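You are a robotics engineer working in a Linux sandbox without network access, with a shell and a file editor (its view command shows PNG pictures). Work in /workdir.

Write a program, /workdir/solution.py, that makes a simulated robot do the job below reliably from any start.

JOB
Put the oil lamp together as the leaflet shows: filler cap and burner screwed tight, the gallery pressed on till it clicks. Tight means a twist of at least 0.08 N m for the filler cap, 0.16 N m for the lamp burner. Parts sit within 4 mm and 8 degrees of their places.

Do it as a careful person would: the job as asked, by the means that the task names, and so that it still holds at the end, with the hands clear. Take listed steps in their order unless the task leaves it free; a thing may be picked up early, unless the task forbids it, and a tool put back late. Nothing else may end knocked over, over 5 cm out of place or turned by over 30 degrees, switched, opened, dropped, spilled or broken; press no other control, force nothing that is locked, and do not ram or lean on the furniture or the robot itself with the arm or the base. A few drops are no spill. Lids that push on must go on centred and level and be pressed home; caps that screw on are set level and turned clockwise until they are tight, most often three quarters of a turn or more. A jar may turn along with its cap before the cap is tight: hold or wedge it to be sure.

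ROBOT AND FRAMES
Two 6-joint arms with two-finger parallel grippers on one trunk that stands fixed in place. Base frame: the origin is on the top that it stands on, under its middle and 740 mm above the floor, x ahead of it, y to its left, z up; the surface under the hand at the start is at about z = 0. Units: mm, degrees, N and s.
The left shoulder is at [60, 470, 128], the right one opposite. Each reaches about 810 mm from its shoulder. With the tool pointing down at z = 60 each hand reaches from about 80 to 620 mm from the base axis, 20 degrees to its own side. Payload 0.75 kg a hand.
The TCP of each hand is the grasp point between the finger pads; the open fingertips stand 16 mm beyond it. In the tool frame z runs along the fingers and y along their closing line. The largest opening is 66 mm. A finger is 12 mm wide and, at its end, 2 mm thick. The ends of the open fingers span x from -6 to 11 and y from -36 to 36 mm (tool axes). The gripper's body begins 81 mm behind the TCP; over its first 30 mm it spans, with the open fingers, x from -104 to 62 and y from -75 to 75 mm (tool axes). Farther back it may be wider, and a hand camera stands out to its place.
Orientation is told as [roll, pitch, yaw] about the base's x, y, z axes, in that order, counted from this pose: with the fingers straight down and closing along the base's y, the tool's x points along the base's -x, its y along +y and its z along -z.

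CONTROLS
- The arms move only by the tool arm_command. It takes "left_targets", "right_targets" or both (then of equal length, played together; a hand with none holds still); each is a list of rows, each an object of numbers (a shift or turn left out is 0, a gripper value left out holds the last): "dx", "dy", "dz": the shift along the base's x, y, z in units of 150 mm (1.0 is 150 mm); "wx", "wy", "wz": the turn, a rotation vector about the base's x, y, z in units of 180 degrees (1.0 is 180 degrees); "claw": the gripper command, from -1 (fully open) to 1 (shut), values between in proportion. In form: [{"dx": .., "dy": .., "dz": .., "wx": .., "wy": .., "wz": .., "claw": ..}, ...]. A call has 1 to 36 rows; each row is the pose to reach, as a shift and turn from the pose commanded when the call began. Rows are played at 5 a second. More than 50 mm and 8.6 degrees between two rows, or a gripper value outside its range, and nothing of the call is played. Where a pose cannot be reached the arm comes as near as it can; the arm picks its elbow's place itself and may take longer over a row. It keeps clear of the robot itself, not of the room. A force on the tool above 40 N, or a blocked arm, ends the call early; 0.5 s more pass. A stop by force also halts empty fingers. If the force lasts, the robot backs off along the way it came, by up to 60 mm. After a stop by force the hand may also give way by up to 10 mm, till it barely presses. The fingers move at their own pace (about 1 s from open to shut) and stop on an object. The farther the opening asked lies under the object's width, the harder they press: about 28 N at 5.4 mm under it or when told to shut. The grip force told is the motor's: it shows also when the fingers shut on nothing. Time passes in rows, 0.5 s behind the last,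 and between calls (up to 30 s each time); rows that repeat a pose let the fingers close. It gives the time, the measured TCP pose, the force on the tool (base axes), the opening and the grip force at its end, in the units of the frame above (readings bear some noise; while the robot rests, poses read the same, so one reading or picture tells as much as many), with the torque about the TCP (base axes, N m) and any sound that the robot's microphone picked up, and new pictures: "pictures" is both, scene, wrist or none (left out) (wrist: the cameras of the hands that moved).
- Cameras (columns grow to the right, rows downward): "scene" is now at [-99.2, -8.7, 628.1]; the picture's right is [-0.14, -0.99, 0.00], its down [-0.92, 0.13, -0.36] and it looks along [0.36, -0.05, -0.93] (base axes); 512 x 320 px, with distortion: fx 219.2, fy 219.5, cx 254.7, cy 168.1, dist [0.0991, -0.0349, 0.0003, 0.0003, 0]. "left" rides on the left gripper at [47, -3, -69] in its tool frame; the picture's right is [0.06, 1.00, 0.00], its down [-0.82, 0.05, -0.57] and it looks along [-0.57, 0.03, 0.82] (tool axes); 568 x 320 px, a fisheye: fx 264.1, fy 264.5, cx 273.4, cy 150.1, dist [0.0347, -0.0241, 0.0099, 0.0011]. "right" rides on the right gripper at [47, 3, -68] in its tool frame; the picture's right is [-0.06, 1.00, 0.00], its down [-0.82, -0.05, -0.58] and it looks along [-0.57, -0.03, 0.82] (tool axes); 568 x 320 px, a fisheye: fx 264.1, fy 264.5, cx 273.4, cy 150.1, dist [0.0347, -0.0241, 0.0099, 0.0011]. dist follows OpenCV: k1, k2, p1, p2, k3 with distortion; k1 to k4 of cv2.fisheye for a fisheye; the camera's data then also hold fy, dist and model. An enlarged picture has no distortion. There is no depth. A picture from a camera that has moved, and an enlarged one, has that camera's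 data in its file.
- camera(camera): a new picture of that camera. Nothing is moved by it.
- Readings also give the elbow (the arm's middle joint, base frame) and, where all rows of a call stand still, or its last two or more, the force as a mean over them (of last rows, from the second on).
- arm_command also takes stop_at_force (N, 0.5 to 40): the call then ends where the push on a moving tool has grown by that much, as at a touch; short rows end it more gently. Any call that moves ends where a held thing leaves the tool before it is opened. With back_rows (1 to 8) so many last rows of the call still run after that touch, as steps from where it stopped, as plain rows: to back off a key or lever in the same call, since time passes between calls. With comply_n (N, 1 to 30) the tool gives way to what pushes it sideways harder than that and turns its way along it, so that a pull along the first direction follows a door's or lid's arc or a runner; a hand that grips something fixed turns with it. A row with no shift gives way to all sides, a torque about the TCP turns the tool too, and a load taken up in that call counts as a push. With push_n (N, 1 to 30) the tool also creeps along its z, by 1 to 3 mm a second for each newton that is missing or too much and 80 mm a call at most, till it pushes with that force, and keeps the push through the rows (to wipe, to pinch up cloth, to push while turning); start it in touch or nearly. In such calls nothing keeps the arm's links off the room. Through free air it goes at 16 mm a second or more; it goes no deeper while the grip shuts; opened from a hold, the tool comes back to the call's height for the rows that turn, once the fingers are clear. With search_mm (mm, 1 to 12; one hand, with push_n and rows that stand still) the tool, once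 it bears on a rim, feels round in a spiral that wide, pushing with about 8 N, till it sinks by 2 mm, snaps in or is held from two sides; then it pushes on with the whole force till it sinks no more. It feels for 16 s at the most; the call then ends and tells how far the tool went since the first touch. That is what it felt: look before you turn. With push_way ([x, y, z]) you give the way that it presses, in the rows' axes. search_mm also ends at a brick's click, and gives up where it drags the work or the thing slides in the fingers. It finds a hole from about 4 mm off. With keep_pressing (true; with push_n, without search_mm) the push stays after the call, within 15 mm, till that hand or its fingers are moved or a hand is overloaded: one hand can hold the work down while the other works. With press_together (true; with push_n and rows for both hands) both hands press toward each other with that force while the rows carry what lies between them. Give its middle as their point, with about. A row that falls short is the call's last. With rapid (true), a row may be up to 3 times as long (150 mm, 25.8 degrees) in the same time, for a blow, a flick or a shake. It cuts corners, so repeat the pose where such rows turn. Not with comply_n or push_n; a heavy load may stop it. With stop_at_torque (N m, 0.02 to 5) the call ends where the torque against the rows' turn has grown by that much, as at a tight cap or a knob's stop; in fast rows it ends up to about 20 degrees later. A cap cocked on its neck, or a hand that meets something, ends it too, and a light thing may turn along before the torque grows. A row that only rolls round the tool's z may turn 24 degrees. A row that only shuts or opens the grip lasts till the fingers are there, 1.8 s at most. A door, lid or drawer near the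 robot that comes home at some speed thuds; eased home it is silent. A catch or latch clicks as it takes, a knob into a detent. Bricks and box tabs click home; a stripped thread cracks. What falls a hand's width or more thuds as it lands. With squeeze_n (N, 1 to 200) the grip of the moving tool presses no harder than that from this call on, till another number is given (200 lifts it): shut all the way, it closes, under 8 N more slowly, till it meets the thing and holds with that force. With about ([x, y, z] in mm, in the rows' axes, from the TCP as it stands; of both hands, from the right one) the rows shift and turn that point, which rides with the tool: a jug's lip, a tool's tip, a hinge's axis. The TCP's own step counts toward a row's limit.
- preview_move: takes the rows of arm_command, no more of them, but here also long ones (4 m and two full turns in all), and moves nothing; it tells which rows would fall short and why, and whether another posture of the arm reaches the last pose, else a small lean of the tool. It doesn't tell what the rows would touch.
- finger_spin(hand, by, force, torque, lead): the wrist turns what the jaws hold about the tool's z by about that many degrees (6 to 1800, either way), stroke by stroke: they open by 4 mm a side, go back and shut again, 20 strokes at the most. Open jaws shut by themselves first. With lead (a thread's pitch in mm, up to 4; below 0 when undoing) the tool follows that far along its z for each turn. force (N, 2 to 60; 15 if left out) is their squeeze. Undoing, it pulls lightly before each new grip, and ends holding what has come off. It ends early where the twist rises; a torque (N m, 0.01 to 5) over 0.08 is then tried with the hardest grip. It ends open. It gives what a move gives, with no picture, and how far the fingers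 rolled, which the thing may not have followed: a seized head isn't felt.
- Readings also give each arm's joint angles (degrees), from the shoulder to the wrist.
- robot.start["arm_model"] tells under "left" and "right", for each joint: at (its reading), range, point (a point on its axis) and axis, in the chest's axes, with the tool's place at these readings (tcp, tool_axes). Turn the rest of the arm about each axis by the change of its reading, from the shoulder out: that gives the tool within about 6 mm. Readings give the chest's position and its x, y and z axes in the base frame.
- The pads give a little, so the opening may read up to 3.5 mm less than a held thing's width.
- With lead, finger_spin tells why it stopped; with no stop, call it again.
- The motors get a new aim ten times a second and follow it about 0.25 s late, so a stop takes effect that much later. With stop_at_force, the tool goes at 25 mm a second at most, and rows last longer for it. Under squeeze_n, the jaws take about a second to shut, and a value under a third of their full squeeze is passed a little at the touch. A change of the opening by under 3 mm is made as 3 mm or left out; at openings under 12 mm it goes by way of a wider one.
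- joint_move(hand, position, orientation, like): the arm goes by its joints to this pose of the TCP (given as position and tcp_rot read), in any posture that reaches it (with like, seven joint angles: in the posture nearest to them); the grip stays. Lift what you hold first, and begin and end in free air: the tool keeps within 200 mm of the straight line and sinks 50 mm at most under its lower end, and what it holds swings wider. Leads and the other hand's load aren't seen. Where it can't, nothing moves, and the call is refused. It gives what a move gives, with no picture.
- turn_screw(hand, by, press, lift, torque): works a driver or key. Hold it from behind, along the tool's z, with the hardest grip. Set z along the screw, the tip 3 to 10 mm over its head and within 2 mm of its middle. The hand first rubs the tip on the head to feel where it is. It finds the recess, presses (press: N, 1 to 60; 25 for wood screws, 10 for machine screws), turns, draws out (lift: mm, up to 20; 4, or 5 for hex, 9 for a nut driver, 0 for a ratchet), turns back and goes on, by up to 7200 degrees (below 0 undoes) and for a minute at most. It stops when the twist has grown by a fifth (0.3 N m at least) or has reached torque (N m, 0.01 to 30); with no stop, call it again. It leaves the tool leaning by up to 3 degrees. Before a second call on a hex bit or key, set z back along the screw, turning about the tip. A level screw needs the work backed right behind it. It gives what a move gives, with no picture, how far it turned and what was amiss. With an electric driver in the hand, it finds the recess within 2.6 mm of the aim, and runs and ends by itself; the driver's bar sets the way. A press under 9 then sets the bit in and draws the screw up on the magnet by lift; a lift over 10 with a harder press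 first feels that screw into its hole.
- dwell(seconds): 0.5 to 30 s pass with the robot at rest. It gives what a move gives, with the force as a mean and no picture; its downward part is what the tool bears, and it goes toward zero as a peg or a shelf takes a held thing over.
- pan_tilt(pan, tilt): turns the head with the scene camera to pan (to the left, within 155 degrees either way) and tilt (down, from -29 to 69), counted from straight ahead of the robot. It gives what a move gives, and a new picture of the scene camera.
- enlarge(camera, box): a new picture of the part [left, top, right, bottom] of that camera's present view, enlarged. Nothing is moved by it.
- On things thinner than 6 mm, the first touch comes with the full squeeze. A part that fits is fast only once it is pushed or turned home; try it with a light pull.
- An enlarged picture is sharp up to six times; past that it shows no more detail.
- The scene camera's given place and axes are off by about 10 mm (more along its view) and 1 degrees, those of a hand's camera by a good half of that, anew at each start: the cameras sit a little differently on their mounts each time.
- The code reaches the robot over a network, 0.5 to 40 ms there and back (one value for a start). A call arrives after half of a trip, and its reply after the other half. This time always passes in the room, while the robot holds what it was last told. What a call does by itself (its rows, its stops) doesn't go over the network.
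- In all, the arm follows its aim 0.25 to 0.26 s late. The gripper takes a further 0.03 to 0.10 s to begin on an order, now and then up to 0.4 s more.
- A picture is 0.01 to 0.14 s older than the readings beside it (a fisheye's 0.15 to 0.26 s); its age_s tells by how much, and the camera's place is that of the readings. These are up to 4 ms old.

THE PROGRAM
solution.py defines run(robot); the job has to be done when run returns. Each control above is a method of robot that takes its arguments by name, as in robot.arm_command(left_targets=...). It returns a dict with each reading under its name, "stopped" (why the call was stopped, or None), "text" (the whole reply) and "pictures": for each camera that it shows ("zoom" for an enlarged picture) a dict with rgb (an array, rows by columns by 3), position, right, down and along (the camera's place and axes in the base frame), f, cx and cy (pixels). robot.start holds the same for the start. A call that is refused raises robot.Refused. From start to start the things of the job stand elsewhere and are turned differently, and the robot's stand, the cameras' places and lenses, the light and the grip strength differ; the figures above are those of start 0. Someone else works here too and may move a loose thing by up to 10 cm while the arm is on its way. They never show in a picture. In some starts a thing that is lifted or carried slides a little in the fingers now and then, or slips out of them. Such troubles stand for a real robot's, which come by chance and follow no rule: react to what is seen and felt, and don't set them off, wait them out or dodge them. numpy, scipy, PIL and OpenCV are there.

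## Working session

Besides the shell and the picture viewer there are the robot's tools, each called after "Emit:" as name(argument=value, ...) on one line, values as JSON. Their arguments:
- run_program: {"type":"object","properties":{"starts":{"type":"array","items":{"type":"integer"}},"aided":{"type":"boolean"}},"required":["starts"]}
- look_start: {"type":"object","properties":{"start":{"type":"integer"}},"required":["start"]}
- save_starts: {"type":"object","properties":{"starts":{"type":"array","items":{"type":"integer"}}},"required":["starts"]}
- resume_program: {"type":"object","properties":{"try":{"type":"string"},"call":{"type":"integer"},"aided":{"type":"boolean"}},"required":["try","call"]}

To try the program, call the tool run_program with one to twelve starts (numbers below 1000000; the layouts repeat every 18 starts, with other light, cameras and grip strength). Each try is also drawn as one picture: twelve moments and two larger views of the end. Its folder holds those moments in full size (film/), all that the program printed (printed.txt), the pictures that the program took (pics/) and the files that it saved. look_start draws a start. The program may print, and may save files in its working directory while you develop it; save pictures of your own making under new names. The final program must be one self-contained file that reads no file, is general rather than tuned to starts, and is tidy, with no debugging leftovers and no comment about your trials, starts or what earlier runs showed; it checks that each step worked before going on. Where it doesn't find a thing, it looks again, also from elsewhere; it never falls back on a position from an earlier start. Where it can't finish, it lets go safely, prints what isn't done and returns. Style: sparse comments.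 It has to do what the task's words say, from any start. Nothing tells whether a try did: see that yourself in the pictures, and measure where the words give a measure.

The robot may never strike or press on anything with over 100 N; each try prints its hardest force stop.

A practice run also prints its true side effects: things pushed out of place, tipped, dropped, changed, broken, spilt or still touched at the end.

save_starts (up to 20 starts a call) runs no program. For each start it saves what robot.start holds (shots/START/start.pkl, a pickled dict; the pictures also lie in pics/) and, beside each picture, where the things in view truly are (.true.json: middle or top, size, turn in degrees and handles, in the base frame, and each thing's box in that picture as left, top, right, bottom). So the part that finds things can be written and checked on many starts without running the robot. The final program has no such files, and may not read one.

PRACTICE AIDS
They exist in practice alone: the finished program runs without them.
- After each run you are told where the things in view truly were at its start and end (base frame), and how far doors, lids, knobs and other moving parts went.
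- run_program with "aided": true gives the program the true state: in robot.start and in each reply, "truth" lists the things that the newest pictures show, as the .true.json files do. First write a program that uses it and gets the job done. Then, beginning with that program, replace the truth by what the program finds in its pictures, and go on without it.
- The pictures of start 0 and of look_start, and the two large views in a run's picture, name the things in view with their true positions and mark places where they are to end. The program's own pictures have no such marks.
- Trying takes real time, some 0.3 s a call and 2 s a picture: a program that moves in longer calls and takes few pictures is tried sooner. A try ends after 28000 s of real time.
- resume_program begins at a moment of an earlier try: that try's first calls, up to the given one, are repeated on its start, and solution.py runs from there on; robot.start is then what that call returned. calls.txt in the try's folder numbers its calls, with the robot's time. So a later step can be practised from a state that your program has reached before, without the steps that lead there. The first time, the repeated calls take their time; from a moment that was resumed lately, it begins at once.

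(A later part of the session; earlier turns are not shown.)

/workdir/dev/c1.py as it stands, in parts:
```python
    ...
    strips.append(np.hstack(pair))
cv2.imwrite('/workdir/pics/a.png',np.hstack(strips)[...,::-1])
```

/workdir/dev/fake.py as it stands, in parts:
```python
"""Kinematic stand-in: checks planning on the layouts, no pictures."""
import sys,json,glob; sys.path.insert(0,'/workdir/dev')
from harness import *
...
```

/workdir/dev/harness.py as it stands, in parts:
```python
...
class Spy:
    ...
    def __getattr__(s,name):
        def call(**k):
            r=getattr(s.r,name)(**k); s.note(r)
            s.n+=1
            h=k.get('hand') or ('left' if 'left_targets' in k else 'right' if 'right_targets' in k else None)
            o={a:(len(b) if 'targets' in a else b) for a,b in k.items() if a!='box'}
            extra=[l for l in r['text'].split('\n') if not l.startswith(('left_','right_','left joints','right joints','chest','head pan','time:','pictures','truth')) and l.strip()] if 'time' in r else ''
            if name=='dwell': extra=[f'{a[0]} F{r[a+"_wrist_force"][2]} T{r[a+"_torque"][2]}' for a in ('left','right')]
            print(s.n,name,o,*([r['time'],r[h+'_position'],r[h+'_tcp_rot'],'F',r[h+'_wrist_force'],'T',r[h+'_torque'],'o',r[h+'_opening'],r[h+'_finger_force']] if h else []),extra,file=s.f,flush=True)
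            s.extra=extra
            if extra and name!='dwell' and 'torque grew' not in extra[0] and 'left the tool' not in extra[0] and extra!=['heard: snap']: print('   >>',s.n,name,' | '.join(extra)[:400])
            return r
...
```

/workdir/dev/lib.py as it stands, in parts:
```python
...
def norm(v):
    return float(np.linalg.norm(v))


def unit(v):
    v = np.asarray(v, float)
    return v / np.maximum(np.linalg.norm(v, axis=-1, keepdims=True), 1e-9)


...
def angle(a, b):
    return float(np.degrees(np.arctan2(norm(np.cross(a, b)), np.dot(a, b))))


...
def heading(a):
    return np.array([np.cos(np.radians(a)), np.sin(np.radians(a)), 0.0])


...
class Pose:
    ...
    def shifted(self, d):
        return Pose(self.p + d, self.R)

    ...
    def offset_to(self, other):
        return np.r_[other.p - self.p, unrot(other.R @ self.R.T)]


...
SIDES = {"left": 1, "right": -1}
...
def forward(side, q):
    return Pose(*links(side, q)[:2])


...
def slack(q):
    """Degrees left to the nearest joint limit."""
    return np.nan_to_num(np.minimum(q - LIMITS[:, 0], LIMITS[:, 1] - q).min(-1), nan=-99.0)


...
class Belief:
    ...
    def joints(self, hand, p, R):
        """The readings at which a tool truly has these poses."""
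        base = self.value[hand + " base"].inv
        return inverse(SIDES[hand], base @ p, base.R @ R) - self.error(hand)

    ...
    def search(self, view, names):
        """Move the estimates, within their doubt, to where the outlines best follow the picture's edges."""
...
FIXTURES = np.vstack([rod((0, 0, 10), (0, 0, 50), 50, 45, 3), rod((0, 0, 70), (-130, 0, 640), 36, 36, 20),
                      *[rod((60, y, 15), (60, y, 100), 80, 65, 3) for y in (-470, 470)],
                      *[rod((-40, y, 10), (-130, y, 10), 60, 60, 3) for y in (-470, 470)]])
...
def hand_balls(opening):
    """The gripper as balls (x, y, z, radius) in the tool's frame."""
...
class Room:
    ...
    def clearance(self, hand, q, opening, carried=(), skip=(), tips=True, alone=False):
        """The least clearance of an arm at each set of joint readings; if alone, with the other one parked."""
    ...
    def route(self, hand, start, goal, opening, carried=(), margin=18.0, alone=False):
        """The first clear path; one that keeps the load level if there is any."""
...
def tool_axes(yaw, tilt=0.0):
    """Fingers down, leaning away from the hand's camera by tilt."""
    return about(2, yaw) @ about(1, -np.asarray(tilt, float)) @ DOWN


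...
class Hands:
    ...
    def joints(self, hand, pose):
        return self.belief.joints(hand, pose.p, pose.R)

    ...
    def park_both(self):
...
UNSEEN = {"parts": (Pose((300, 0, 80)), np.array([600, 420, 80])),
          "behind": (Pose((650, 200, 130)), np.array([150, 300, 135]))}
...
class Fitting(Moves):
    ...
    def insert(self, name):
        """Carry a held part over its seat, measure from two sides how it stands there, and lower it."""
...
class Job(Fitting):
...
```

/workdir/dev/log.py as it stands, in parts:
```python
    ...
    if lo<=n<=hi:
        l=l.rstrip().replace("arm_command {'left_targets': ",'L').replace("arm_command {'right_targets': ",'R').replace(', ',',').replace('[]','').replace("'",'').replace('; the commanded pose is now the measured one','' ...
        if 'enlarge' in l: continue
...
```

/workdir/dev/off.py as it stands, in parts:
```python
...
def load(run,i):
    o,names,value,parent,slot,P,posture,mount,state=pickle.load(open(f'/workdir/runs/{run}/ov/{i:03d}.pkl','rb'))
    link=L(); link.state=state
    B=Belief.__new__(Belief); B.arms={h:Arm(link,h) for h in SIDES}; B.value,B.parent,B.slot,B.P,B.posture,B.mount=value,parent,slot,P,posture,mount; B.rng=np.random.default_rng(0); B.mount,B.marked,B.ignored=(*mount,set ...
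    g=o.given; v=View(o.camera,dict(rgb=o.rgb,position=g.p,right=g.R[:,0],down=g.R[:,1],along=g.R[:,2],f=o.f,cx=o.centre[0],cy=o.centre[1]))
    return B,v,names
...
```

```bash
cd /workdir && cat > dev/pv.py <<'EOF'
from harness import *
import re
def rows(a,poses):
    out=[]
    for p in poses:
        d=a.aim.offset_to(p)
        out.append(dict(zip(("dx", "dy", "dz", "wx", "wy", "wz"), map(float, np.r_[d[:3] / 150, d[3:] / 180]))))
    return out
def go(robot):
    J=Job(robot); J.room.furniture=UNSEEN; J.park_both(); J.room.furniture={}
    rng=np.random.default_rng(0); out=[]; t0=time.time()
    while time.time()-t0<420:
        h=rng.choice(['left','right']); a=J.arms[h]
        kind=rng.integers(3)
        if kind<2:
            c=np.zeros(3); ang=rng.uniform(-180,180); far,near=220,20
        else:
            c=np.array([60,470*a.side,0]); ang=rng.uniform(-180,180); far,near=300,60
        z=rng.choice([12,20,35,60,130]); yaw=rng.uniform(-180,180); tilt=rng.choice([0,0,0,20,-20,40,60])
        R=tool_axes(yaw,tilt)
        line=[Pose(c+r*heading(ang)+z*Z,R) for r in np.linspace(far,near,11)]
        q=np.array([J.joints(h,p) for p in line])
        ok=slack(q)>2
        if not ok[0]: continue
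        n=len(ok) if ok.all() else np.argmin(ok)
        if n<4 or np.abs(np.diff(q[:n],axis=0)).max()>40: continue
        cl=J.room.clearance(h,q[:n],40)
        if cl[0]<0 or cl.min()>50: continue
        path=J.room.route(h,a.q,q[0],66)
        if path is None: continue
        qs=np.vstack([path[2::3],q[:n]])
        poses=[forward(a.side,x) for x in qs]
        try: r=robot.preview_move(**{h+'_targets':rows(a,poses)})
        except robot.Refused as e: print('ref',e); continue
        out.append((h,qs,len(qs)-n,kind,r['text']))
    pickle.dump(out,open('pv.pkl','wb')); print(len(out))
    import collections
    print(collections.Counter(re.sub(r'[-\d.,]+','',o[4])[:110].replace('  ','') for o in out).most_common(8))
EOF
```

```text
(no output)
```

Emit:
run_program(starts=[73], aided=true)

```text
start 73: the program ran to its end; ended at 80 s after 1355 calls; force stops 0; side effects: none; picture: runs/045_start73/film.png
truly, at the start (base frame, mm): iron lamp stand middle [175.0, 60.0, 13.0], turned -88.0 degrees; brass lamp font middle [-26.0, 303.0, 30.0], turned 95.0 degrees; shade ring middle [196.0, 338.0, 6.0], turned -83.0 degrees; round wick middle [354.0, -52.0, 13.0], turned -55.0 degrees; flame spreader middle [202.0, -69.0, 16.0], turned 84.0 degrees; glass chimney middle [-159.0, -80.0, 75.0], turned 72.0 degrees; green lamp shade middle [227.0, -208.0, 44.0], turned 96.0 degrees; filler cap middle [49.0, 68.0, 8.0], turned -126.0 degrees; lamp burner middle [22.0, -105.0, 14.0], turned -152.0 degrees; chimney gallery middle [30.0, -291.0, 14.0], turned -161.0 degrees; oil lamp leaflet middle [456.0, 340.0, 133.0], turned -92.0 degrees; drilled block middle [283.0, 180.0, 10.0], turned -90.0 degrees
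truly, at the end (base frame, mm): iron lamp stand middle [175.0, 60.0, 13.0], turned -88.0 degrees; brass lamp font middle [-26.0, 303.0, 30.0], turned 95.0 degrees; shade ring middle [196.0, 338.0, 6.0], turned -83.0 degrees; round wick middle [354.0, -52.0, 13.0], turned -55.0 degrees; flame spreader middle [202.0, -69.0, 16.0], turned 84.0 degrees; glass chimney middle [-159.0, -80.0, 75.0], turned 72.0 degrees; green lamp shade middle [227.0, -208.0, 44.0], turned 96.0 degrees; filler cap middle [49.0, 68.0, 8.0], turned -126.0 degrees; lamp burner middle [22.0, -105.0, 14.0], turned -152.0 degrees; chimney gallery middle [30.0, -291.0, 14.0], turned -161.0 degrees; oil lamp leaflet middle [456.0, 340.0, 133.0], turned -92.0 degrees; drilled block middle [283.0, 180.0, 10.0], turned -90.0 degrees
1353
[("right hand would fall short: row(row : the arm would meet the robot's body; short bymm anddegrees; n", 138), ("left hand would fall short: row(row : the arm would meet the robot's body; short bymm anddegrees; no", 128), ("left hand would fall short: row (row : the arm would meet the robot's body; short bymm anddegrees; no ", 127), ("right hand would fall short: row (row : the arm would meet the robot's body; short bymm anddegrees; no", 123), ("left hand would fall short: row(row : the arm would meet the robot's body; short bymm anddegrees; no c", 82), ("right hand would fall short: row(row : the arm would meet the robot's body; short bymm anddegrees; no ", 74), ('every row is in reach', 62), ('right hand would fall short: row (row : jointat its end ( is at the shoulder); short bymm ', 46)]
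```

```bash
cd /workdir && cat > dev/pv2.py <<'EOF'
import sys; sys.path.insert(0,'/workdir/dev')
from harness import *
import re
D=pickle.load(open('/workdir/runs/045_start73/pv.pkl','rb'))
sh={'left':np.array([60,470,128.]),'right':np.array([60,-470,128.])}
B=[];FREE=[];early=0
for h,qs,k,kind,text in D:
    s=SIDES[h]
    m=re.search(r"\(row (\d+): (.*?); short by ([\d.]+) mm and ([\d.]+)",text)
    P=[forward(s,q).shifted(sh[h]) for q in qs]
    if not m: FREE+=[(h,p,kind) for p in P[k:]]; continue
    i=int(m[1])-1
    FREE+=[(h,p,kind) for p in P[k:i]]
    if "body" not in m[2]: continue
    if i<=k: early+=1; B.append((h,P[i].shifted(unit(P[i-1].p-P[i].p)*float(m[3])),kind+10)); continue
    B.append((h,P[i].shifted(unit(P[i-1].p-P[i].p)*float(m[3])),kind))
pickle.dump((B,FREE),open('/tmp/guard.pkl','wb'))
print(len(B),len(FREE),early)
def clear(p,F,op=66):
    b=hand_balls(op); c=p@b[:,:3]
    d=np.linalg.norm(c[:,None]-F[None,:,:3],axis=2)-b[:,3:]-F[None,:,3]
    i,j=np.unravel_index(d.argmin(),d.shape); return d.min(),i,j
for kinds in ((0,1),(2,),(10,11),(12,)):
    c=np.array([clear(p,FIXTURES) for h,p,k in B if k in kinds]); print(kinds,len(c),np.percentile(c[:,0],[1,10,25,50,75,90,99]))
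import matplotlib; matplotlib.use('Agg'); import matplotlib.pyplot as plt
fig,ax=plt.subplots(1,2,figsize=(16,8))
for h,p,k in B:
    if k<10 and p.p[2]<40 and angle(p.axis,-Z)<5:
        a=ax[int(k==2)]; f=np.array([1,SIDES[h] if k==2 else 1,1])
        for y in (-36,36): a.plot(*((p@(Y*y))*f)[:2],'k.',ms=3)
        a.plot(*(np.array([p@(Y*-36),p@(Y*36)])*f).T[:2],'r-',lw=.5)
for a in ax: a.set_aspect('equal'); a.grid()
plt.savefig('/workdir/pics/a.png',dpi=70)
EOF
python3 dev/pv2.py
```

```text
930 6625 0
(0, 1) 565 [-25.  -18.7 -14.8  -8.1   2.4   8.4  15.1]
(2,) 365 [-11.4  -2.4  20.3  35.5  44.5  49.4  54.6]Traceback (most recent call last):
  File "/workdir/dev/pv2.py", line 24, in <module>
    c=np.array([clear(p,FIXTURES) for h,p,k in B if k in kinds]); print(kinds,len(c),np.percentile(c[:,0],[1,10,25,50,75,90,99]))
                                                                                                   ~^^^^^
IndexError: too many indices for array: array is 1-dimensional, but 2 were indexed
```

View /workdir/pics/a.png

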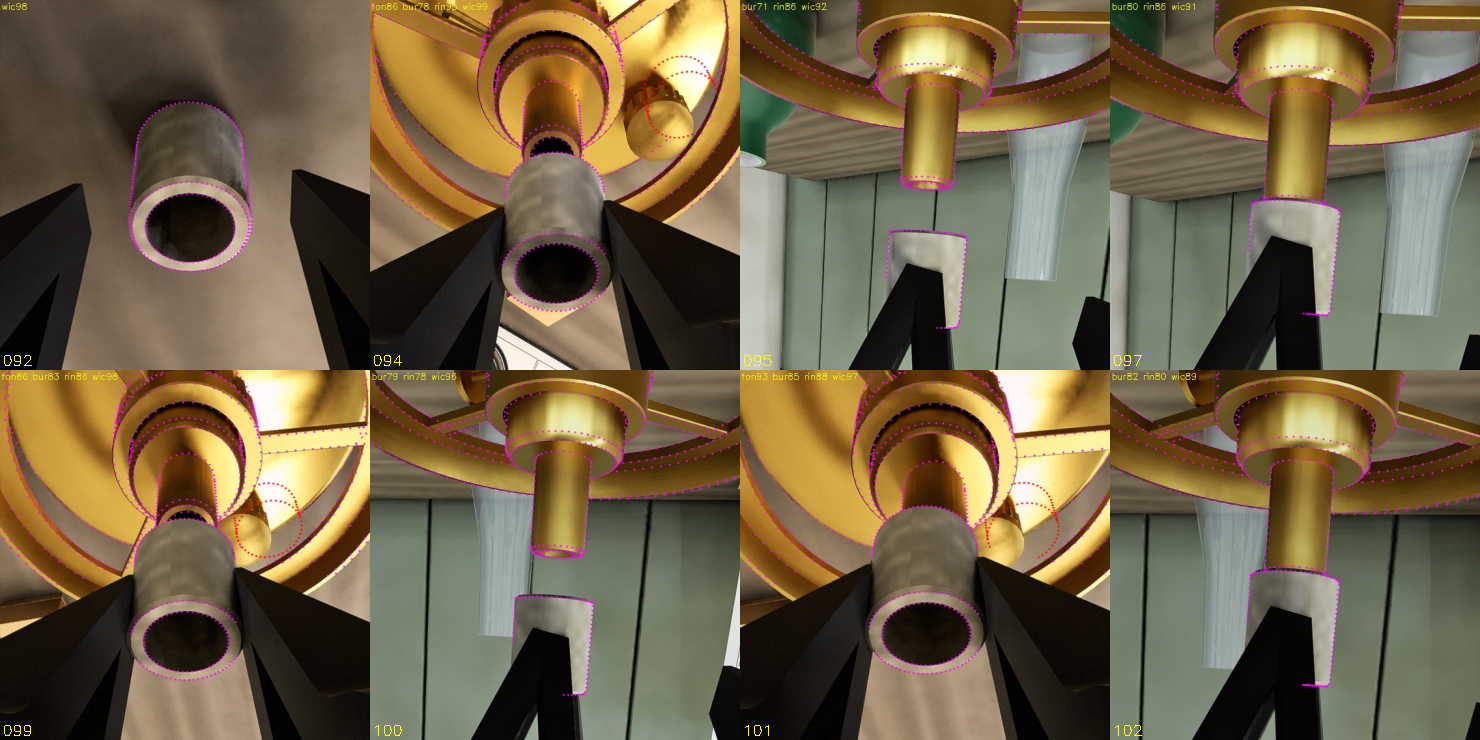

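```bash
cd /workdir && sed -i 's/for kinds in ((0,1),(2,),(10,11),(12,)):/for kinds in ((0,1),(2,)):/' dev/pv2.py && python3 dev/pv2.py
```

```text
930 6625 0
(0, 1) 565 [-25.  -18.7 -14.8  -8.1   2.4   8.4  15.1]
(2,) 365 [-11.4  -2.4  20.3  35.5  44.5  49.4  54.6]Traceback (most recent call last):
  File "/workdir/dev/pv2.py", line 25, in <module>
    import matplotlib; matplotlib.use('Agg'); import matplotlib.pyplot as plt
    ^^^^^^^^^^^^^^^^^
ModuleNotFoundError: No module named 'matplotlib'
```

View /workdir/pics/a.png

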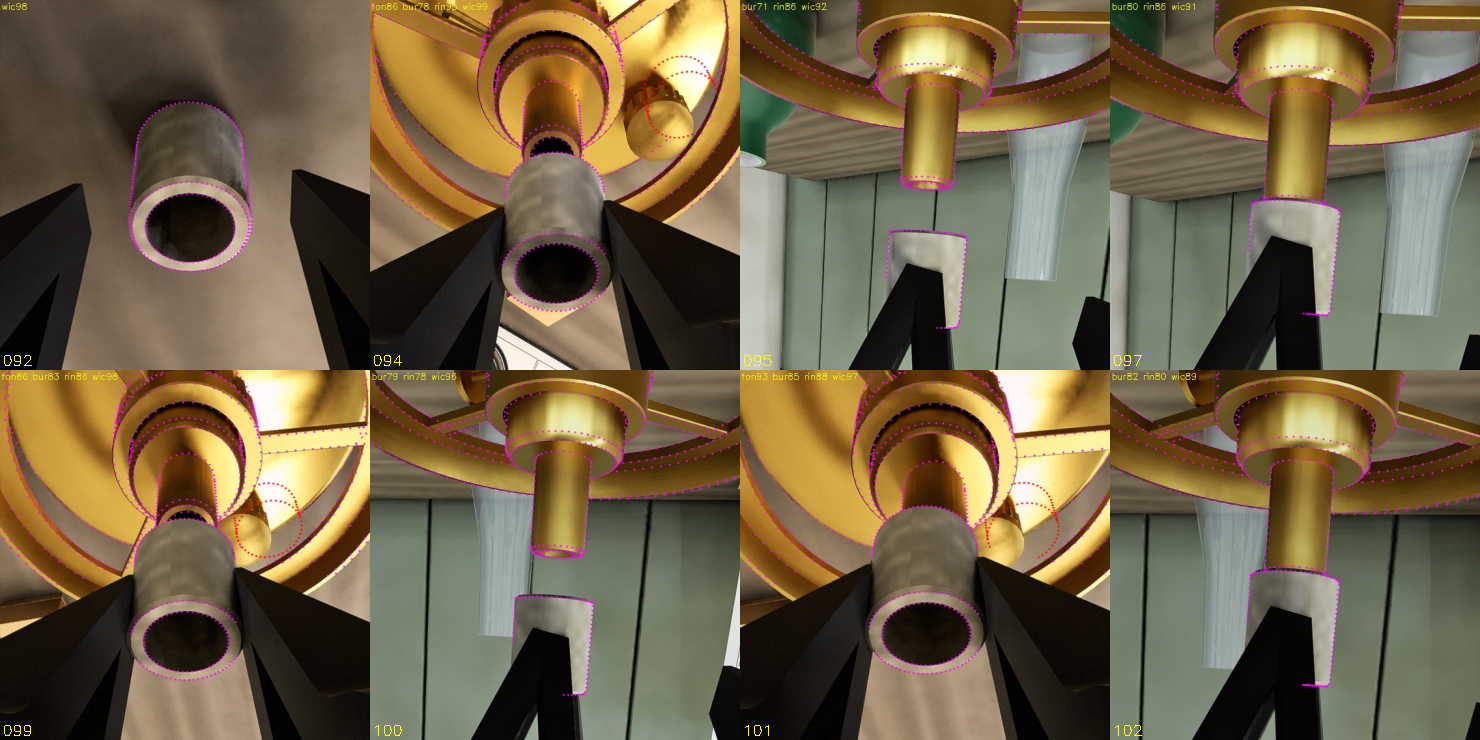

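```bash
cd /workdir && python3 - <<'EOF'
s=open('dev/pv2.py').read()
s=s[:s.index('import matplotlib')]+'''
im=np.full((600,1200,3),255,np.uint8)
def px(p,k): 
    c=(60,470) if k==2 else (0,0); sc=1.2 if k==2 else 2
    return (int(300+600*(k==2)-(p[1]-c[1])*sc),int(300-(p[0]-c[0])*sc))
for k in (0,2):
    c=(60,470) if k==2 else (0,0)
    for g in range(-200,201,50):
        cv2.line(im,px((c[0]+g,c[1]-140),k),px((c[0]+g,c[1]+140),k),(220,220,220)); 
        if abs(g)<150: cv2.line(im,px((c[0]-200,c[1]+g),k),px((c[0]+200,c[1]+g),k),(220,220,220))
for h,p,k in B:
    if k<10 and p.p[2]<40 and angle(p.axis,-Z)<5:
        f=np.array([1,SIDES[h] if k==2 else 1,1])
        cv2.line(im,px((p@(Y*-36))*f,k),px((p@(Y*36))*f,k),(0,0,255) if p.p[2]<15 else (0,160,0) if p.p[2]<25 else (255,0,0))
        cv2.line(im,px(p.p*f,k),px((p@(X*-25))*f,k),(120,120,120))
cv2.imwrite('/workdir/pics/a.png',im)
'''
open('dev/pv2.py','w').write(s)
EOF
python3 dev/pv2.py
```

```text
930 6625 0
(0, 1) 565 [-25.  -18.7 -14.8  -8.1   2.4   8.4  15.1]
(2,) 365 [-11.4  -2.4  20.3  35.5  44.5  49.4  54.6]
```

View /workdir/pics/a.png

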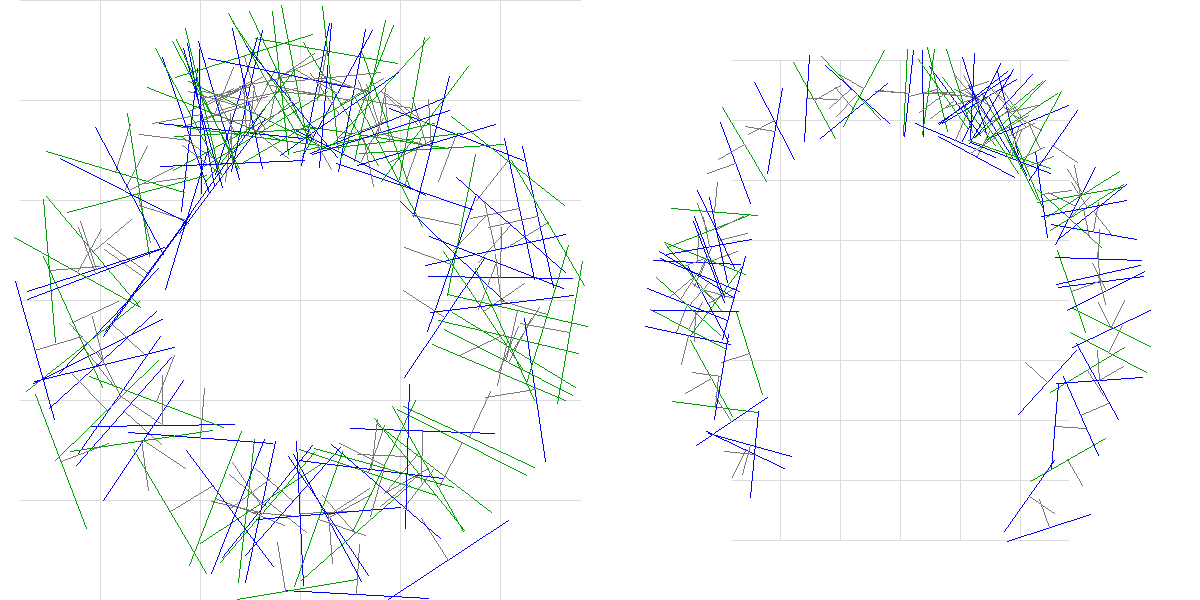

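```bash
cd /workdir && cat > dev/pv3.py <<'EOF'
import sys; sys.path.insert(0,'/workdir/dev')
from harness import *
from scipy.optimize import least_squares
B,FREE=pickle.load(open('/tmp/guard.pkl','rb'))
b=hand_balls(66)
def pts(S,kinds): 
    return np.array([(p@b[:,:3])*[1,SIDES[h] if k==2 else 1,1] for h,p,k in S if k in kinds])
def seg(c,a,e,r):
    d=e-a; t=np.clip(((c-a)@d)/(d@d),0,1); return np.linalg.norm(c-a-t[...,None]*d,axis=-1)-r
def cyl(c,x,y,r,h):
    o=np.stack([np.hypot(c[...,0]-x,c[...,1]-y)-r,c[...,2]-h],-1); return np.linalg.norm(np.maximum(o,0),axis=-1)+np.minimum(o.max(-1),0)
def mast(x,c): 
    d=np.stack([cyl(c,x[0],0,x[1],x[2]),seg(c,np.array([x[3],0,60]),np.array([x[4],0,640]),x[5])])-b[:,3]
    return d
def sh(x,c):
    return np.stack([cyl(c,x[0],470,x[1],x[2]),seg(c,np.array([0,470,x[3]]),np.array([-150,470,x[3]]),x[4]),cyl(c,60,470,x[5],x[6])])-b[:,3]
for f,kinds,x0 in ((mast,(0,1),[0,65,50,0,-130,25]),(sh,(2,),[60,120,40,10,90,70,130])):
    c=pts(B,kinds); cf=pts(FREE,kinds)
    def res(x):
        return np.r_[f(x,c).min((0,2)),np.minimum(f(x,cf).min((0,2)),0)]
    r=least_squares(res,x0,loss='soft_l1',f_scale=3); e=res(r.x)[:len(c)]
    print(r.x,np.percentile(e,[1,10,25,50,75,90,99]))
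    d=f(r.x,c); w=d.min(2).argmin(0); j=d.min(0).argmin(1)
    for u in np.unique(w):
        for v in np.unique(j[w==u]):
            m=(w==u)&(j==v)
            if m.sum()>3: print('  ',u,b[v],m.sum(),np.percentile(e[m],[10,50,90]))
EOF
python3 dev/pv3.py
```

```text
[   2.    58.8   45.1   13.6 -180.1   19.8] [-10.7  -4.5  -2.2   0.5   3.2   6.1  13.8]
   0 [-2.  34.5 14.5  1.5] 21 [-6.7 -1.   0.5]
   0 [-7.6 37.3 -9.1  3.5] 13 [-0.2  1.4  2.7]
   0 [ -9.  38. -15.   4.] 7 [0.8 4.3 5.3]
   0 [ 7.  34.5 14.5  1.5] 21 [-2.2  0.1  2.2]
   0 [11.8 37.3 -9.1  3.5] 16 [-4.4 -0.5  1.9]
   0 [-11.  40. -28.   7.] 18 [-0.2  2.5  4.6]
   0 [ 14.  40. -28.   7.] 16 [-2.9  2.5  4.9]
   0 [ 15.5  42.5 -44.    9.5] 5 [2.2 2.6 4.6]
   0 [ -2.  -34.5  14.5   1.5] 27 [-12.1  -1.    0.6]
   0 [ -7.6 -37.3  -9.1   3.5] 13 [-0.2  2.2  2.7]
   0 [  7.  -34.5  14.5   1.5] 27 [-4.9 -1.   0.2]
   0 [ 11.8 -37.3  -9.1   3.5] 7 [-4.4  2.   2.6]
   0 [-11. -40. -28.   7.] 22 [-2.1  2.7  7.4]
   0 [ 14. -40. -28.   7.] 18 [-2.6  2.   4.3]
   0 [ 51.   0. -78.  13.] 5 [-2.6  7.3 20.6]
   1 [-2.  34.5 14.5  1.5] 5 [0.2 1.9 2.2]
   1 [ 7.  34.5 14.5  1.5] 5 [2.  2.3 5.2]
   1 [-18.  45. -60.  12.] 7 [-1.7  0.4  3.4]
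   1 [ 17.  45. -60.  12.] 7 [-0.7  5.4  9.7]
   1 [-18. -45. -60.  12.] 6 [2.  5.2 8. ]
   1 [ 17. -45. -60.  12.] 10 [-0.3  4.3  7.6]
   1 [  0. -58. -97.  21.] 41 [-1.   4.8  9.9]
   1 [  0.  58. -97.  21.] 53 [-2.4  3.3  6.5]
   1 [   0.    0. -200.   34.] 44 [-6.2 -2.   6.5]
   1 [ 51.   0. -78.  13.] 26 [-5.7 -1.   7.2]
   1 [ -61.  -10. -115.   22.] 8 [-6.6 -4.2 -0.6]
   1 [ -92.  -10. -115.   22.] 39 [-6.  -1.1  0.5]
   1 [ -61.   10. -115.   22.] 8 [-8.5 -5.  -1. ]
   1 [ -92.   10. -115.   22.] 31 [-4.3 -0.9  3.2]
[ 62.8 119.2  76.7  40.6  78.2  58.  126. ] [-14.1  -6.9  -2.8   0.7   4.7   9.4  29. ]
   0 [-2.  34.5 14.5  1.5] 5 [-13.6  -5.1  -0.4]
   0 [ -9.  38. -15.   4.] 17 [-0.9  3.7  6.8]
   0 [ 7.  34.5 14.5  1.5] 8 [-7.2 -4.6 -1.2]
   0 [ 13.  38. -15.   4.] 8 [-5.6  2.1  5.9]
   0 [-11.  40. -28.   7.] 13 [-5.4  8.2 11.1]
   0 [-14.5  42.5 -44.    9.5] 16 [-5.4  1.4  6.3]
   0 [-18.  45. -60.  12.] 8 [-5.5 -1.9  4.3]
   0 [ 14.  40. -28.   7.] 5 [-1.6  2.7  6. ]
   0 [ 15.5  42.5 -44.    9.5] 21 [-3.1  2.5  5.6]
   0 [ 17.  45. -60.  12.] 26 [-7.8  0.1  5.9]
   0 [ -2.  -34.5  14.5   1.5] 5 [-14.1 -10.6  -3.2]
   0 [ -9. -38. -15.   4.] 11 [-3.7 -0.4  5.1]
   0 [ 11.8 -37.3  -9.1   3.5] 5 [-7.7 -1.7  1.4]
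   0 [ 13. -38. -15.   4.] 12 [-3.8  0.2  2.6]
   0 [-11. -40. -28.   7.] 7 [ 5.8  8.1 12.2]
   0 [-14.5 -42.5 -44.    9.5] 15 [-6.8  4.1  7.4]
   0 [-18. -45. -60.  12.] 8 [-2.1  0.9  3.3]
   0 [ 14. -40. -28.   7.] 7 [-7.8 -0.4 11. ]
   0 [ 15.5 -42.5 -44.    9.5] 24 [-4.1  4.1  7.7]
   0 [ 17. -45. -60.  12.] 18 [-5.1  1.8 10.9]
   0 [  0. -58. -97.  21.] 10 [-5.3 -0.2 10.7]
   0 [  0.  58. -97.  21.] 9 [-9.4 -0.1 14.2]
   0 [ 51.   0. -78.  13.] 14 [-6.7  0.5 35.2]
   2 [-3.4 35.2  8.6  2. ] 5 [-3.2  0.1  0.4]
   2 [-4.8 35.9  2.7  2.5] 8 [-1.4  0.8  3.3]
   2 [ 8.2 35.2  8.6  2. ] 5 [-2.6 -1.6  1. ]
   2 [ -4.8 -35.9   2.7   2.5] 5 [-0.9  1.1  5.2]
   2 [  8.2 -35.2   8.6   2. ] 7 [-5.  -3.3 -1.7]
   2 [  9.4 -35.9   2.7   2.5] 4 [-0.1  0.9  4. ]
```

```bash
cd /workdir && grep -c "out of reach" runs/04[23]_start*/calls.log | tr '\n' ' '; echo; grep -n "mount wick" -A95 runs/043_start46/calls.log | grep -v enlarge | sed -e "s/arm_command {'left_targets': /L/; s/arm_command {'right_targets': /R/; s/, /,/g" | cut -c1-150 | tail -62
```

```text
runs/042_start36/calls.log:0 runs/042_start39/calls.log:0 runs/042_start40/calls.log:0 runs/042_start41/calls.log:0 runs/042_start42/calls.log:0 runs/042_start43/calls.log:0 runs/042_start44/calls.log:0 runs/042_start55/calls.log:0 runs/043_start46/calls.log:6 runs/043_start48/calls.log:0 runs/043_start50/calls.log:0 runs/043_start51/calls.log:0 runs/043_start52/calls.log:0 runs/043_start53/calls.log:21 runs/043_start63/calls.log:0 runs/043_start73/calls.log:5 
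627-# joint wick right [ 1.6 45.7  0.7] truth [313.0,0.0,164.0] t1 [151.0,177.0] est [318.5   3.4 163.9]
628-481 L24} 675.2 [256.6,49.4,173.1] [-5.2,-63.8,-40.9] F [-2.0,6.7,0.7] T [0.01,-0.1,0.18] o 66.0 0.1 []
629-482 R7} 677.1 [323.9,-4.2,165.5] [-1.8,-8.6,50.1] F [7.5,12.2,2.9] T [-0.28,0.08,-0.06] o 20.4 33.0 []
631-   ov94 right f758 fon86 bur78 rin93 wic99
632-# joint wick right [ 1.9 38.   0.2] truth [314.0,3.0,157.0] t0 [144.0,170.0] est [319.5   6.  156.2]
634-   ov95 left f772 bur71 rin86 wic92
635-# joint wick left [ 2.3 38.3  0.3] truth [314.0,3.0,157.0] t0 [144.0,170.0] est [319.4   6.6 156.5]
636-485 R1} 678.7 [324.0,-5.6,161.7] [-1.8,-8.4,50.1] F [7.4,15.4,3.0] T [-0.25,0.08,0.02] o 20.4 33.3 []
637-486 R1} 679.5 [324.2,-6.0,159.5] [-1.8,-8.4,50.1] F [7.3,13.6,3.2] T [-0.25,0.08,-0.03] o 20.4 33.0 []
638-487 R1} 680.2 [324.1,-7.0,157.4] [-1.8,-8.3,50.1] F [6.6,13.7,3.3] T [-0.27,0.09,0.0] o 20.4 33.0 []
639-488 R1} 680.9 [324.4,-6.7,157.1] [-1.8,-8.5,50.1] F [5.9,14.1,2.5] T [-0.29,0.1,-0.05] o 20.4 33.0 []
640-489 R1} 681.6 [324.3,-6.4,156.6] [-1.5,-8.5,50.1] F [6.2,13.1,3.4] T [-0.29,0.08,-0.03] o 20.4 33.5 []
641-490 R1} 682.4 [324.4,-6.9,154.0] [-1.5,-8.5,50.1] F [7.0,13.1,3.3] T [-0.27,0.09,-0.02] o 20.4 32.8 []
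642-491 R1} 683.1 [324.7,-6.9,152.9] [-1.5,-8.6,50.1] F [6.1,11.9,2.9] T [-0.25,0.07,-0.03] o 20.4 32.8 []
643-492 R1} 683.8 [324.8,-6.7,152.2] [-1.5,-8.7,50.1] F [6.6,11.9,5.3] T [-0.29,0.13,-0.03] o 20.4 32.2 []
644-493 R1} 684.6 [324.8,-6.7,152.2] [-1.5,-8.7,50.1] F [6.3,12.2,5.8] T [-0.25,0.11,0.01] o 20.4 33.4 []
645-494 R1} 685.3 [324.8,-6.8,152.2] [-1.4,-9.0,50.1] F [6.5,11.0,5.6] T [-0.23,0.09,-0.03] o 20.4 33.0 []
646-495 R1} 686.0 [324.8,-6.8,152.2] [-1.4,-9.2,50.1] F [6.3,10.4,7.4] T [-0.25,0.17,0.01] o 20.4 33.2 []
647-496 R1} 686.8 [324.8,-6.8,152.3] [-1.4,-9.2,50.1] F [-0.5,-1.7,-0.8] T [0.29,-0.16,-0.04] o 20.4 33.2 []
648-497 R1} 687.5 [324.7,-7.0,152.3] [-1.4,-9.2,50.1] F [2.8,5.2,3.1] T [-0.09,0.06,0.02] o 20.4 33.3 []
649-498 R1} 688.2 [324.8,-6.9,152.2] [-1.4,-9.2,50.1] F [5.4,9.3,10.6] T [-0.22,0.17,0.0] o 20.4 32.8 []
650-499 R1} 688.9 [324.8,-6.9,152.2] [-1.3,-9.4,50.1] F [4.2,8.2,10.6] T [-0.24,0.2,-0.02] o 20.4 32.7 []
652-   ov96 right f798 fon86 bur75 rin93 wic99
653-# joint wick right [ 0.6 24.9  1.2] truth [315.0,1.0,143.0] t1 [130.0,156.0] est [320.4   3.8 143.1]
655-   ov97 left f878 bur80 rin86 wic91
656-# joint wick left [ 0.9 24.9  1. ] truth [315.0,1.0,143.0] t1 [130.0,156.0] est [320.8   4.1 143.2]
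657-# recover 97 Traceback (most recent call last): |   File "/workdir/dev/lib.py",line 2174,in persist |     return step() |   File "/workdir/dev/lib
658-502 L1} 690.5 [256.6,47.7,173.5] [-4.9,-63.8,-41.4] F [-1.4,1.3,-1.2] T [0.01,-0.06,0.14] o 66.0 0.1 []
659-503 R1} 691.3 [324.8,-6.7,152.1] [-1.3,-9.6,50.1] F [4.6,8.3,4.0] T [-0.12,0.18,-0.01] o 20.4 32.7 []
660-504 R7} 693.2 [324.9,-7.4,164.7] [-1.4,-9.3,50.0] F [-3.4,-6.1,-5.3] T [0.27,-0.1,0.01] o 20.4 32.9 []
661-505 L20} 698.1 [209.0,457.1,272.3] [-0.4,-1.0,-0.2] F [1.0,-1.6,-4.1] T [0.01,-0.2,0.0] o 66.0 0.1 []
662-506 R9} 700.5 [323.7,-5.8,171.5] [-0.1,-7.7,80.2] F [-5.3,-7.7,-2.2] T [0.04,0.0,0.01] o 20.4 32.9 []
664-   ov98 right f747 fon79 bur82 rin85 wic100
665-# joint wick right [ 0.7 44.1  0.3] truth [315.0,1.0,163.0] t0 [149.0,176.0] est [320.1   3.9 162.3]
666-508 L25} 706.7 [241.1,16.1,172.3] [-4.3,-63.6,-11.7] F [-1.2,7.8,0.7] T [0.05,-0.02,0.19] o 66.0 0.1 []
667-509 R7} 708.6 [322.5,-5.0,164.0] [-0.4,-7.6,80.3] F [7.4,14.6,3.5] T [-0.21,0.15,-0.01] o 20.4 32.8 []
669-   ov99 right f770 fon86 bur83 rin86 wic98
670-# joint wick right [ 0.8 37.   0.5] truth [314.0,2.0,155.0] t1 [142.0,168.0] est [319.    4.9 155.3]
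672-   ov100 left f787 bur79 rin78 wic96
673-# joint wick left [ 0.9 37.4  0.2] truth [314.0,2.0,155.0] t1 [142.0,169.0] est [319.    5.1 155.7]
674-512 R1} 710.1 [322.6,-5.0,164.3] [-0.2,-7.8,80.2] F [3.5,8.5,-0.3] T [-0.19,0.08,-0.01] o 20.4 33.0 []
675-513 R1} 710.9 [323.2,-5.1,162.3] [-0.2,-7.8,80.2] F [6.6,11.2,3.2] T [-0.26,0.09,-0.04] o 20.4 32.7 []
676-514 R1} 711.6 [322.9,-5.6,160.3] [-0.2,-7.8,80.2] F [5.7,12.0,3.6] T [-0.24,0.08,-0.01] o 20.4 33.2 []
677-515 R1} 712.3 [323.4,-5.8,158.0] [-0.2,-7.8,80.2] F [7.2,12.3,3.5] T [-0.28,0.11,-0.01] o 20.4 33.0 []
678-516 R1} 713.0 [323.7,-5.4,157.8] [-0.2,-8.0,80.2] F [6.4,12.0,4.0] T [-0.28,0.12,-0.03] o 20.4 33.5 []
679-517 R1} 713.9 [323.7,-5.3,157.2] [-0.2,-8.1,80.7] F [3.1,7.3,1.5] T [-0.08,0.01,-0.02] o 20.4 32.3 []
680-518 R1} 714.6 [323.8,-5.7,155.7] [-0.2,-8.0,80.7] F [5.2,10.0,2.8] T [-0.28,0.09,0.01] o 20.4 33.4 []
681-519 R1} 715.3 [324.1,-6.0,155.7] [-0.2,-8.0,80.3] F [3.6,6.2,1.4] T [-0.02,0.09,0.07] o 20.4 32.8 []
682-520 R1} 716.1 [324.0,-6.3,154.0] [-0.2,-7.9,80.3] F [5.2,8.9,4.0] T [-0.21,0.15,0.0] o 20.4 33.4 []
683-521 R1} 716.8 [323.9,-6.2,152.3] [-0.2,-7.9,80.3] F [4.7,8.3,2.8] T [-0.21,0.15,0.02] o 20.4 33.1 []
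684-522 R1} 717.5 [324.0,-6.0,151.8] [-0.3,-8.1,80.2] F [6.3,9.0,7.7] T [-0.23,0.2,0.03] o 20.4 32.3 []
685-523 R1} 718.3 [324.0,-6.0,151.8] [-0.3,-8.2,80.2] F [5.8,9.7,8.5] T [-0.18,0.19,0.02] o 20.4 33.1 []
686-524 R1} 719.0 [323.9,-5.9,151.8] [-0.5,-8.2,80.4] F [5.5,8.1,8.7] T [-0.19,0.26,-0.06] o 20.4 32.1 []
687-525 R1} 719.7 [323.8,-5.9,151.8] [-0.6,-8.3,80.4] F [4.4,5.8,8.5] T [-0.14,0.13,0.02] o 20.4 32.8 []
688-526 R1} 720.5 [323.8,-5.9,151.8] [-0.7,-8.4,80.3] F [4.7,7.5,10.6] T [-0.28,0.15,0.03] o 20.4 33.2 []
690-   ov101 right f801 fon93 bur85 rin88 wic97
691-# joint wick right [ 0.4 24.9  1.2] truth [316.0,1.0,143.0] t1 [130.0,156.0] est [320.4   4.4 143.1]
693-   ov102 left f888 bur82 rin80 wic89
694-# joint wick left [ 0.6 25.1  0.5] truth [316.0,1.0,143.0] t1 [130.0,156.0] est [320.5   4.8 143.4]
695-# recover 102 Traceback (most recent call last): |   File "/workdir/dev/lib.py",line 2174,in persist |     return step() |   File "/workdir/dev/li
696-529 L1} 722.0 [241.4,14.5,172.3] [-3.9,-63.6,-12.3] F [-0.1,-2.2,-1.1] T [-0.06,0.01,-0.13] o 66.0 0.1 []
697-530 R1} 722.7 [323.8,-5.7,151.7] [-0.6,-8.5,80.3] F [4.1,6.6,0.7] T [-0.07,-0.04,-0.01] o 20.4 32.7 []
```

```bash
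cd /workdir && for r in runs/04[23]_start*; do grep "^# joint" $r/calls.log | awk -v r=${r: -2} '{gsub(/[\[\]]/," "); printf "%s %s %s %s %s\n", r,$3,$5,$6,$7}' | awk 'NR%2==0' ; done > /tmp/j.txt; for p in cap burner wick spreader gallery chimney; do echo $p; grep " $p " /tmp/j.txt | awk '{printf "%s:%s/%s/%s ", $1,$3,$4,$5} END{print ""}' | cut -c1-900; done
```

```text
cap
36:1.5/37.6/1.4 36:0.2/29.8/2. 36:1./19.6/0.1 36:0.3/5.9/2. 36:0.1/3./0.2 36:0.1/0.5/0.1 39:2.8/41.7/1.9 39:2.2/30.4/0.9 39:1.2/19.9/1.3 39:1.1/4.9/0.7 39:0.2/5.2/0.2 39:0.2/2.8/0.1 39:0.1/0.7/0.2 40:2.4/36.5/2.1 40:1.6/32.9/1.6 40:2.2/17.6/0.4 40:0.1/5.6/0.5 40:0.4/3.8/0.2 40:0.6/0.7/0.3 41:2.7/36.3/1.4 41:1.6/29.1/2. 41:0.6/18.2/0.3 41:0.3/5.5/0.6 41:0.4/3.9/0.2 41:0.3/1.3/0.2 41:2./33.3/2. 41:4.9/17.1/1.1 41:1.6/0.2/1.4 41:0.2/1./0.2 42:1.6/36.8/1.3 42:0.7/29.8/1.1 42:1.3/16.8/0.8 42:0.1/5.6/0.8 42:0.2/3.9/0.1 42:0.2/1.3/0.3 43:1.7/38.9/1.6 43:2.3/30.2/1.2 43:1.5/20.1/0.4 43:0.6/5.7/1.1 43:0.1/4.8/0.1 43:0.2/2.1/0.1 43:0.4/2.4/0.1 44:0.5/40./1. 44:2.9/29.5/0.7 44:1.6/18.1/0.9 44:0.3/5.6/1.3 44:0.1/4.5/0.1 44:0.1/2./0.1 46:1.3/37.9/1.5 46:1.3/29.4/1.4 46:1.9/17.8/0.2 46:0.5/5.6/0.4 46:0.3/4./0.2 46:0.2/1.4/0.3 48:2.6/40.2/1.8 48:1.3/28.5/1.7 48:1.5/18.9/0.2 48:2.3/7.7/3. 48:0.9/32.9/0.
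burner
36:1.9/34.1/0.3 36:2.2/21.3/0.7 36:1.2/16.2/0.6 36:0.2/4.7/0.6 36:0.2/2.4/0.2 36:0.3/0.2/0.3 39:0.9/26.6/0.3 39:1.8/18.4/0.5 39:0.3/3.4/0.2 39:0.3/4.1/0.3 39:0.3/1.4/0.3 39:0.2/-0.1/0.3 40:0.4/30.2/0.2 40:1.7/27.6/0.8 40:2.3/20.2/0.2 40:0.1/4.6/0.2 40:0.2/2.4/0.1 40:0.2/0.3/0.2 41:1.1/30.4/0.3 41:1.2/23.8/0.7 41:1.8/18./0.3 41:0.2/4.6/0.2 41:0.1/1.9/0.2 41:0.2/0./0.4 42:1.2/34.9/0.9 42:2.6/26.3/1.3 42:1.2/20.2/0.2 42:0.3/4.4/0.3 42:0.2/3.3/0.4 42:0.2/0.7/0.3 43:4.2/26.9/0.8 43:2.6/19./0.5 43:1.7/4./0.8 43:0.2/4.1/0.3 43:0.2/1.3/0.2 43:0.2/-0.3/0.2 44:2.3/32.2/0.4 44:2.6/27.2/0.5 44:0.7/18.8/0.2 44:0.3/3.5/0.4 44:0.2/2.5/0.3 44:0.2/-0./0.3 46:1.3/32./0.1 46:0.8/27.8/0.3 46:1.1/22.2/0.2 46:0.6/4.7/0.4 46:0.2/2.5/0.2 46:0.2/-0.2/0.2 48:1.2/26.1/0.4 48:2.1/20./0.5 48:1.5/4.6/0.3 48:0.3/3.8/0.2 48:0.3/1./0.3 48:0.3/-0.7/0.3 50:1.5/34./1.3 50:0.9/23.7/0.3 50:2.7/18.8/0.2 50:0.3/4.6/0.3 50:0.2/
wick
36:1.6/37.8/0.6 36:0.5/0.9/0.5 39:1.5/44.6/0.6 39:1.7/37.8/0.3 39:1./0.4/0.3 40:2.4/37.5/0.4 40:2./1.1/0.4 41:1.2/40.3/0.5 41:1.1/0.9/0.9 42:2.1/36.4/0.1 42:0.6/1./0.7 43:0.9/44.1/0.4 43:1.3/37.5/0.4 43:0.5/0.6/0.3 44:2.7/34.2/0.1 44:1./0.2/0.2 46:1.9/38./0.2 46:0.6/24.9/1.2 46:0.7/44.1/0.3 46:0.9/37.4/0.2 46:0.6/25.1/0.5 48:3.1/44.7/0.5 48:1.7/39.2/0.2 48:1.7/1.1/0.6 50:1.8/42.5/0.6 50:0.3/0.3/0.2 51:0.4/38./0.3 51:0.8/1.1/0.7 52:1.5/34.9/0.5 52:1.6/1./0.4 53:1.5/46.7/0.6 53:2.6/38.6/0.9 53:0.2/0.5/0.3 63:1.8/45.1/0.2 63:1.7/36.1/0.2 63:0.8/0.5/0.6 
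spreader
36:1.3/40.2/0.5 36:2./33.1/0.6 36:1.6/27.1/0.4 36:0.8/-0.2/0.3 39:2.1/31.9/0.5 39:2.2/30.9/0.2 39:0.2/-0./0.1 40:4.7/39.8/2.4 40:3.1/35.8/1. 40:2.3/26.1/2.3 40:1./26.3/0.3 40:2.3/34.3/0.3 40:0.5/27./0.5 40:0.4/-0.1/0.2 41:1.2/39.9/1.9 41:2.3/31.6/2. 41:1./30.3/1.2 41:0.6/1.1/0.5 42:1.1/33.6/0.9 42:0.9/33.2/1. 42:2.1/26.5/0.5 42:0.3/-0.2/2.1 43:0.2/30.7/0.4 43:1.9/27./0.3 43:0.9/-0.3/0.3 44:3.3/39.4/0.8 44:3.1/31./0.5 44:1.2/30./0.3 44:0.9/-0.1/0.3 48:3.3/38.9/0.4 48:0.4/23.5/0.5 48:0.7/0.2/0.5 50:2.9/43.6/0.9 50:3.3/33.2/0.3 50:2.2/28./0.6 50:0.3/-0.2/0.4 51:3.2/40.9/1.1 51:0.6/31.6/3.8 51:1.1/30.4/0.6 51:0.6/0.2/0.5 52:1.9/40.9/1. 52:2.1/29.2/0.5 52:0.9/31.7/0.3 52:0.7/-0.3/1.6 53:1.3/32.8/0.3 53:1.3/29.1/1. 53:0.3/1.4/0.2 63:1.8/29.4/0.6 63:0.9/28.3/0.3 63:0.3/-0.1/0.1 
gallery
36:1.3/62./0.4 36:2.6/37.8/0.5 36:1./0.9/0.6 39:3.3/64.6/0.7 39:2.3/60.5/0.6 39:1.3/37.8/0.6 39:1.2/0.6/0.4 40:0.3/71.6/0.6 40:1.9/58.2/0.2 40:1.3/37.7/0.5 40:0.8/0.8/0.5 41:2.3/63.2/2.7 41:3.5/32.8/12.2 41:0.2/3./8.6 42:1.3/66.9/0.4 42:0.3/31.5/0.3 42:0.4/0.5/0.3 43:0.7/69.4/0.4 43:0.5/61.8/0.3 43:0.1/40.3/0.4 43:0.6/0.9/0.7 44:2.3/61.8/0.1 44:0.8/38.3/0.2 44:0.7/0.8/0.1 48:3.5/68.8/0.3 48:3.2/67.9/0.3 48:1.3/36.6/0.2 48:0.4/0.6/0.1 50:2.4/60.1/0.1 50:2.2/36.6/0.4 50:0.3/0.3/0.6 51:1.3/62.6/0.4 51:1.4/36.1/0.5 51:0.7/1.2/1. 52:3.5/64.3/0.4 52:1.6/34.9/0.6 52:0.5/0.4/0.6 53:4.2/69.6/0.3 53:1.6/68.8/0.7 53:4.4/37.6/0.7 53:3.7/37.2/0.8 53:0.9/57.4/0.6 53:1.1/36.8/0.4 53:0.9/36.5/1.1 63:2.4/69.2/0.3 63:3.4/58.9/0.4 63:1.9/37.1/0.3 63:0.6/25./1.9 63:1./61.1/0.1 63:0.2/37.9/0.2 63:0.4/1./0.5 
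chimney
36:2.2/55./0.2 36:3.2/48.6/1.7 36:2.8/27.7/1.6 36:1.8/13.6/1.3 36:2.3/47.3/0.2 36:2.2/26.8/0.2 36:1.1/0.1/0.5 39:1.3/48.1/0.1 39:0.5/26.6/0.2 39:1.3/-0.4/0.8 40:3.5/49.6/0.6 40:0.9/25.9/0.1 40:0.3/-2.8/0.1 41:4.1/57./0.1 41:1.9/46./0.7 41:2.2/28.3/0.5 41:1.5/-1./0.3 42:2.8/52.4/0.1 42:4.8/48.2/2.2 42:1.7/28.5/1.3 42:4.4/14./2.5 42:1.2/48.8/0.1 42:2.2/28.2/0.1 42:1.5/13.8/1.4 42:0.2/57.8/0.3 42:2.3/46.7/0.3 42:1.3/29.5/0.5 42:0.8/-0.8/0.6 43:2.9/46.5/0.2 43:2.2/27./0.2 43:2.1/-0.5/0.6 44:0.5/52.7/0.8 44:5.5/46.8/1.5 44:1.4/27./1.1 44:1.4/13.9/0.6 44:2.3/45.5/0.3 44:0.9/27.7/0.2 44:3.4/-0.2/1. 48:1.1/46.6/0.3 48:3.4/26.4/0.4 48:2.5/-0.2/0.9 50:2.9/56.7/0.3 50:0.2/47.5/0.7 50:2.2/27./0.7 50:3.6/0./0.7 51:0.6/58.1/0.2 51:0.6/47./1.4 51:2.6/27.7/0.8 51:2./0.4/1. 52:2.7/58.6/0.6 52:5.6/47.1/1.6 52:4.7/13.9/2.4 52:1.5/-1.8/0.7 63:1.7/58.8/0.5 63:3.3/47.6/1.4 63:1.9/26.2/0.7 63:0.4/13.7/0.9 63:1
```

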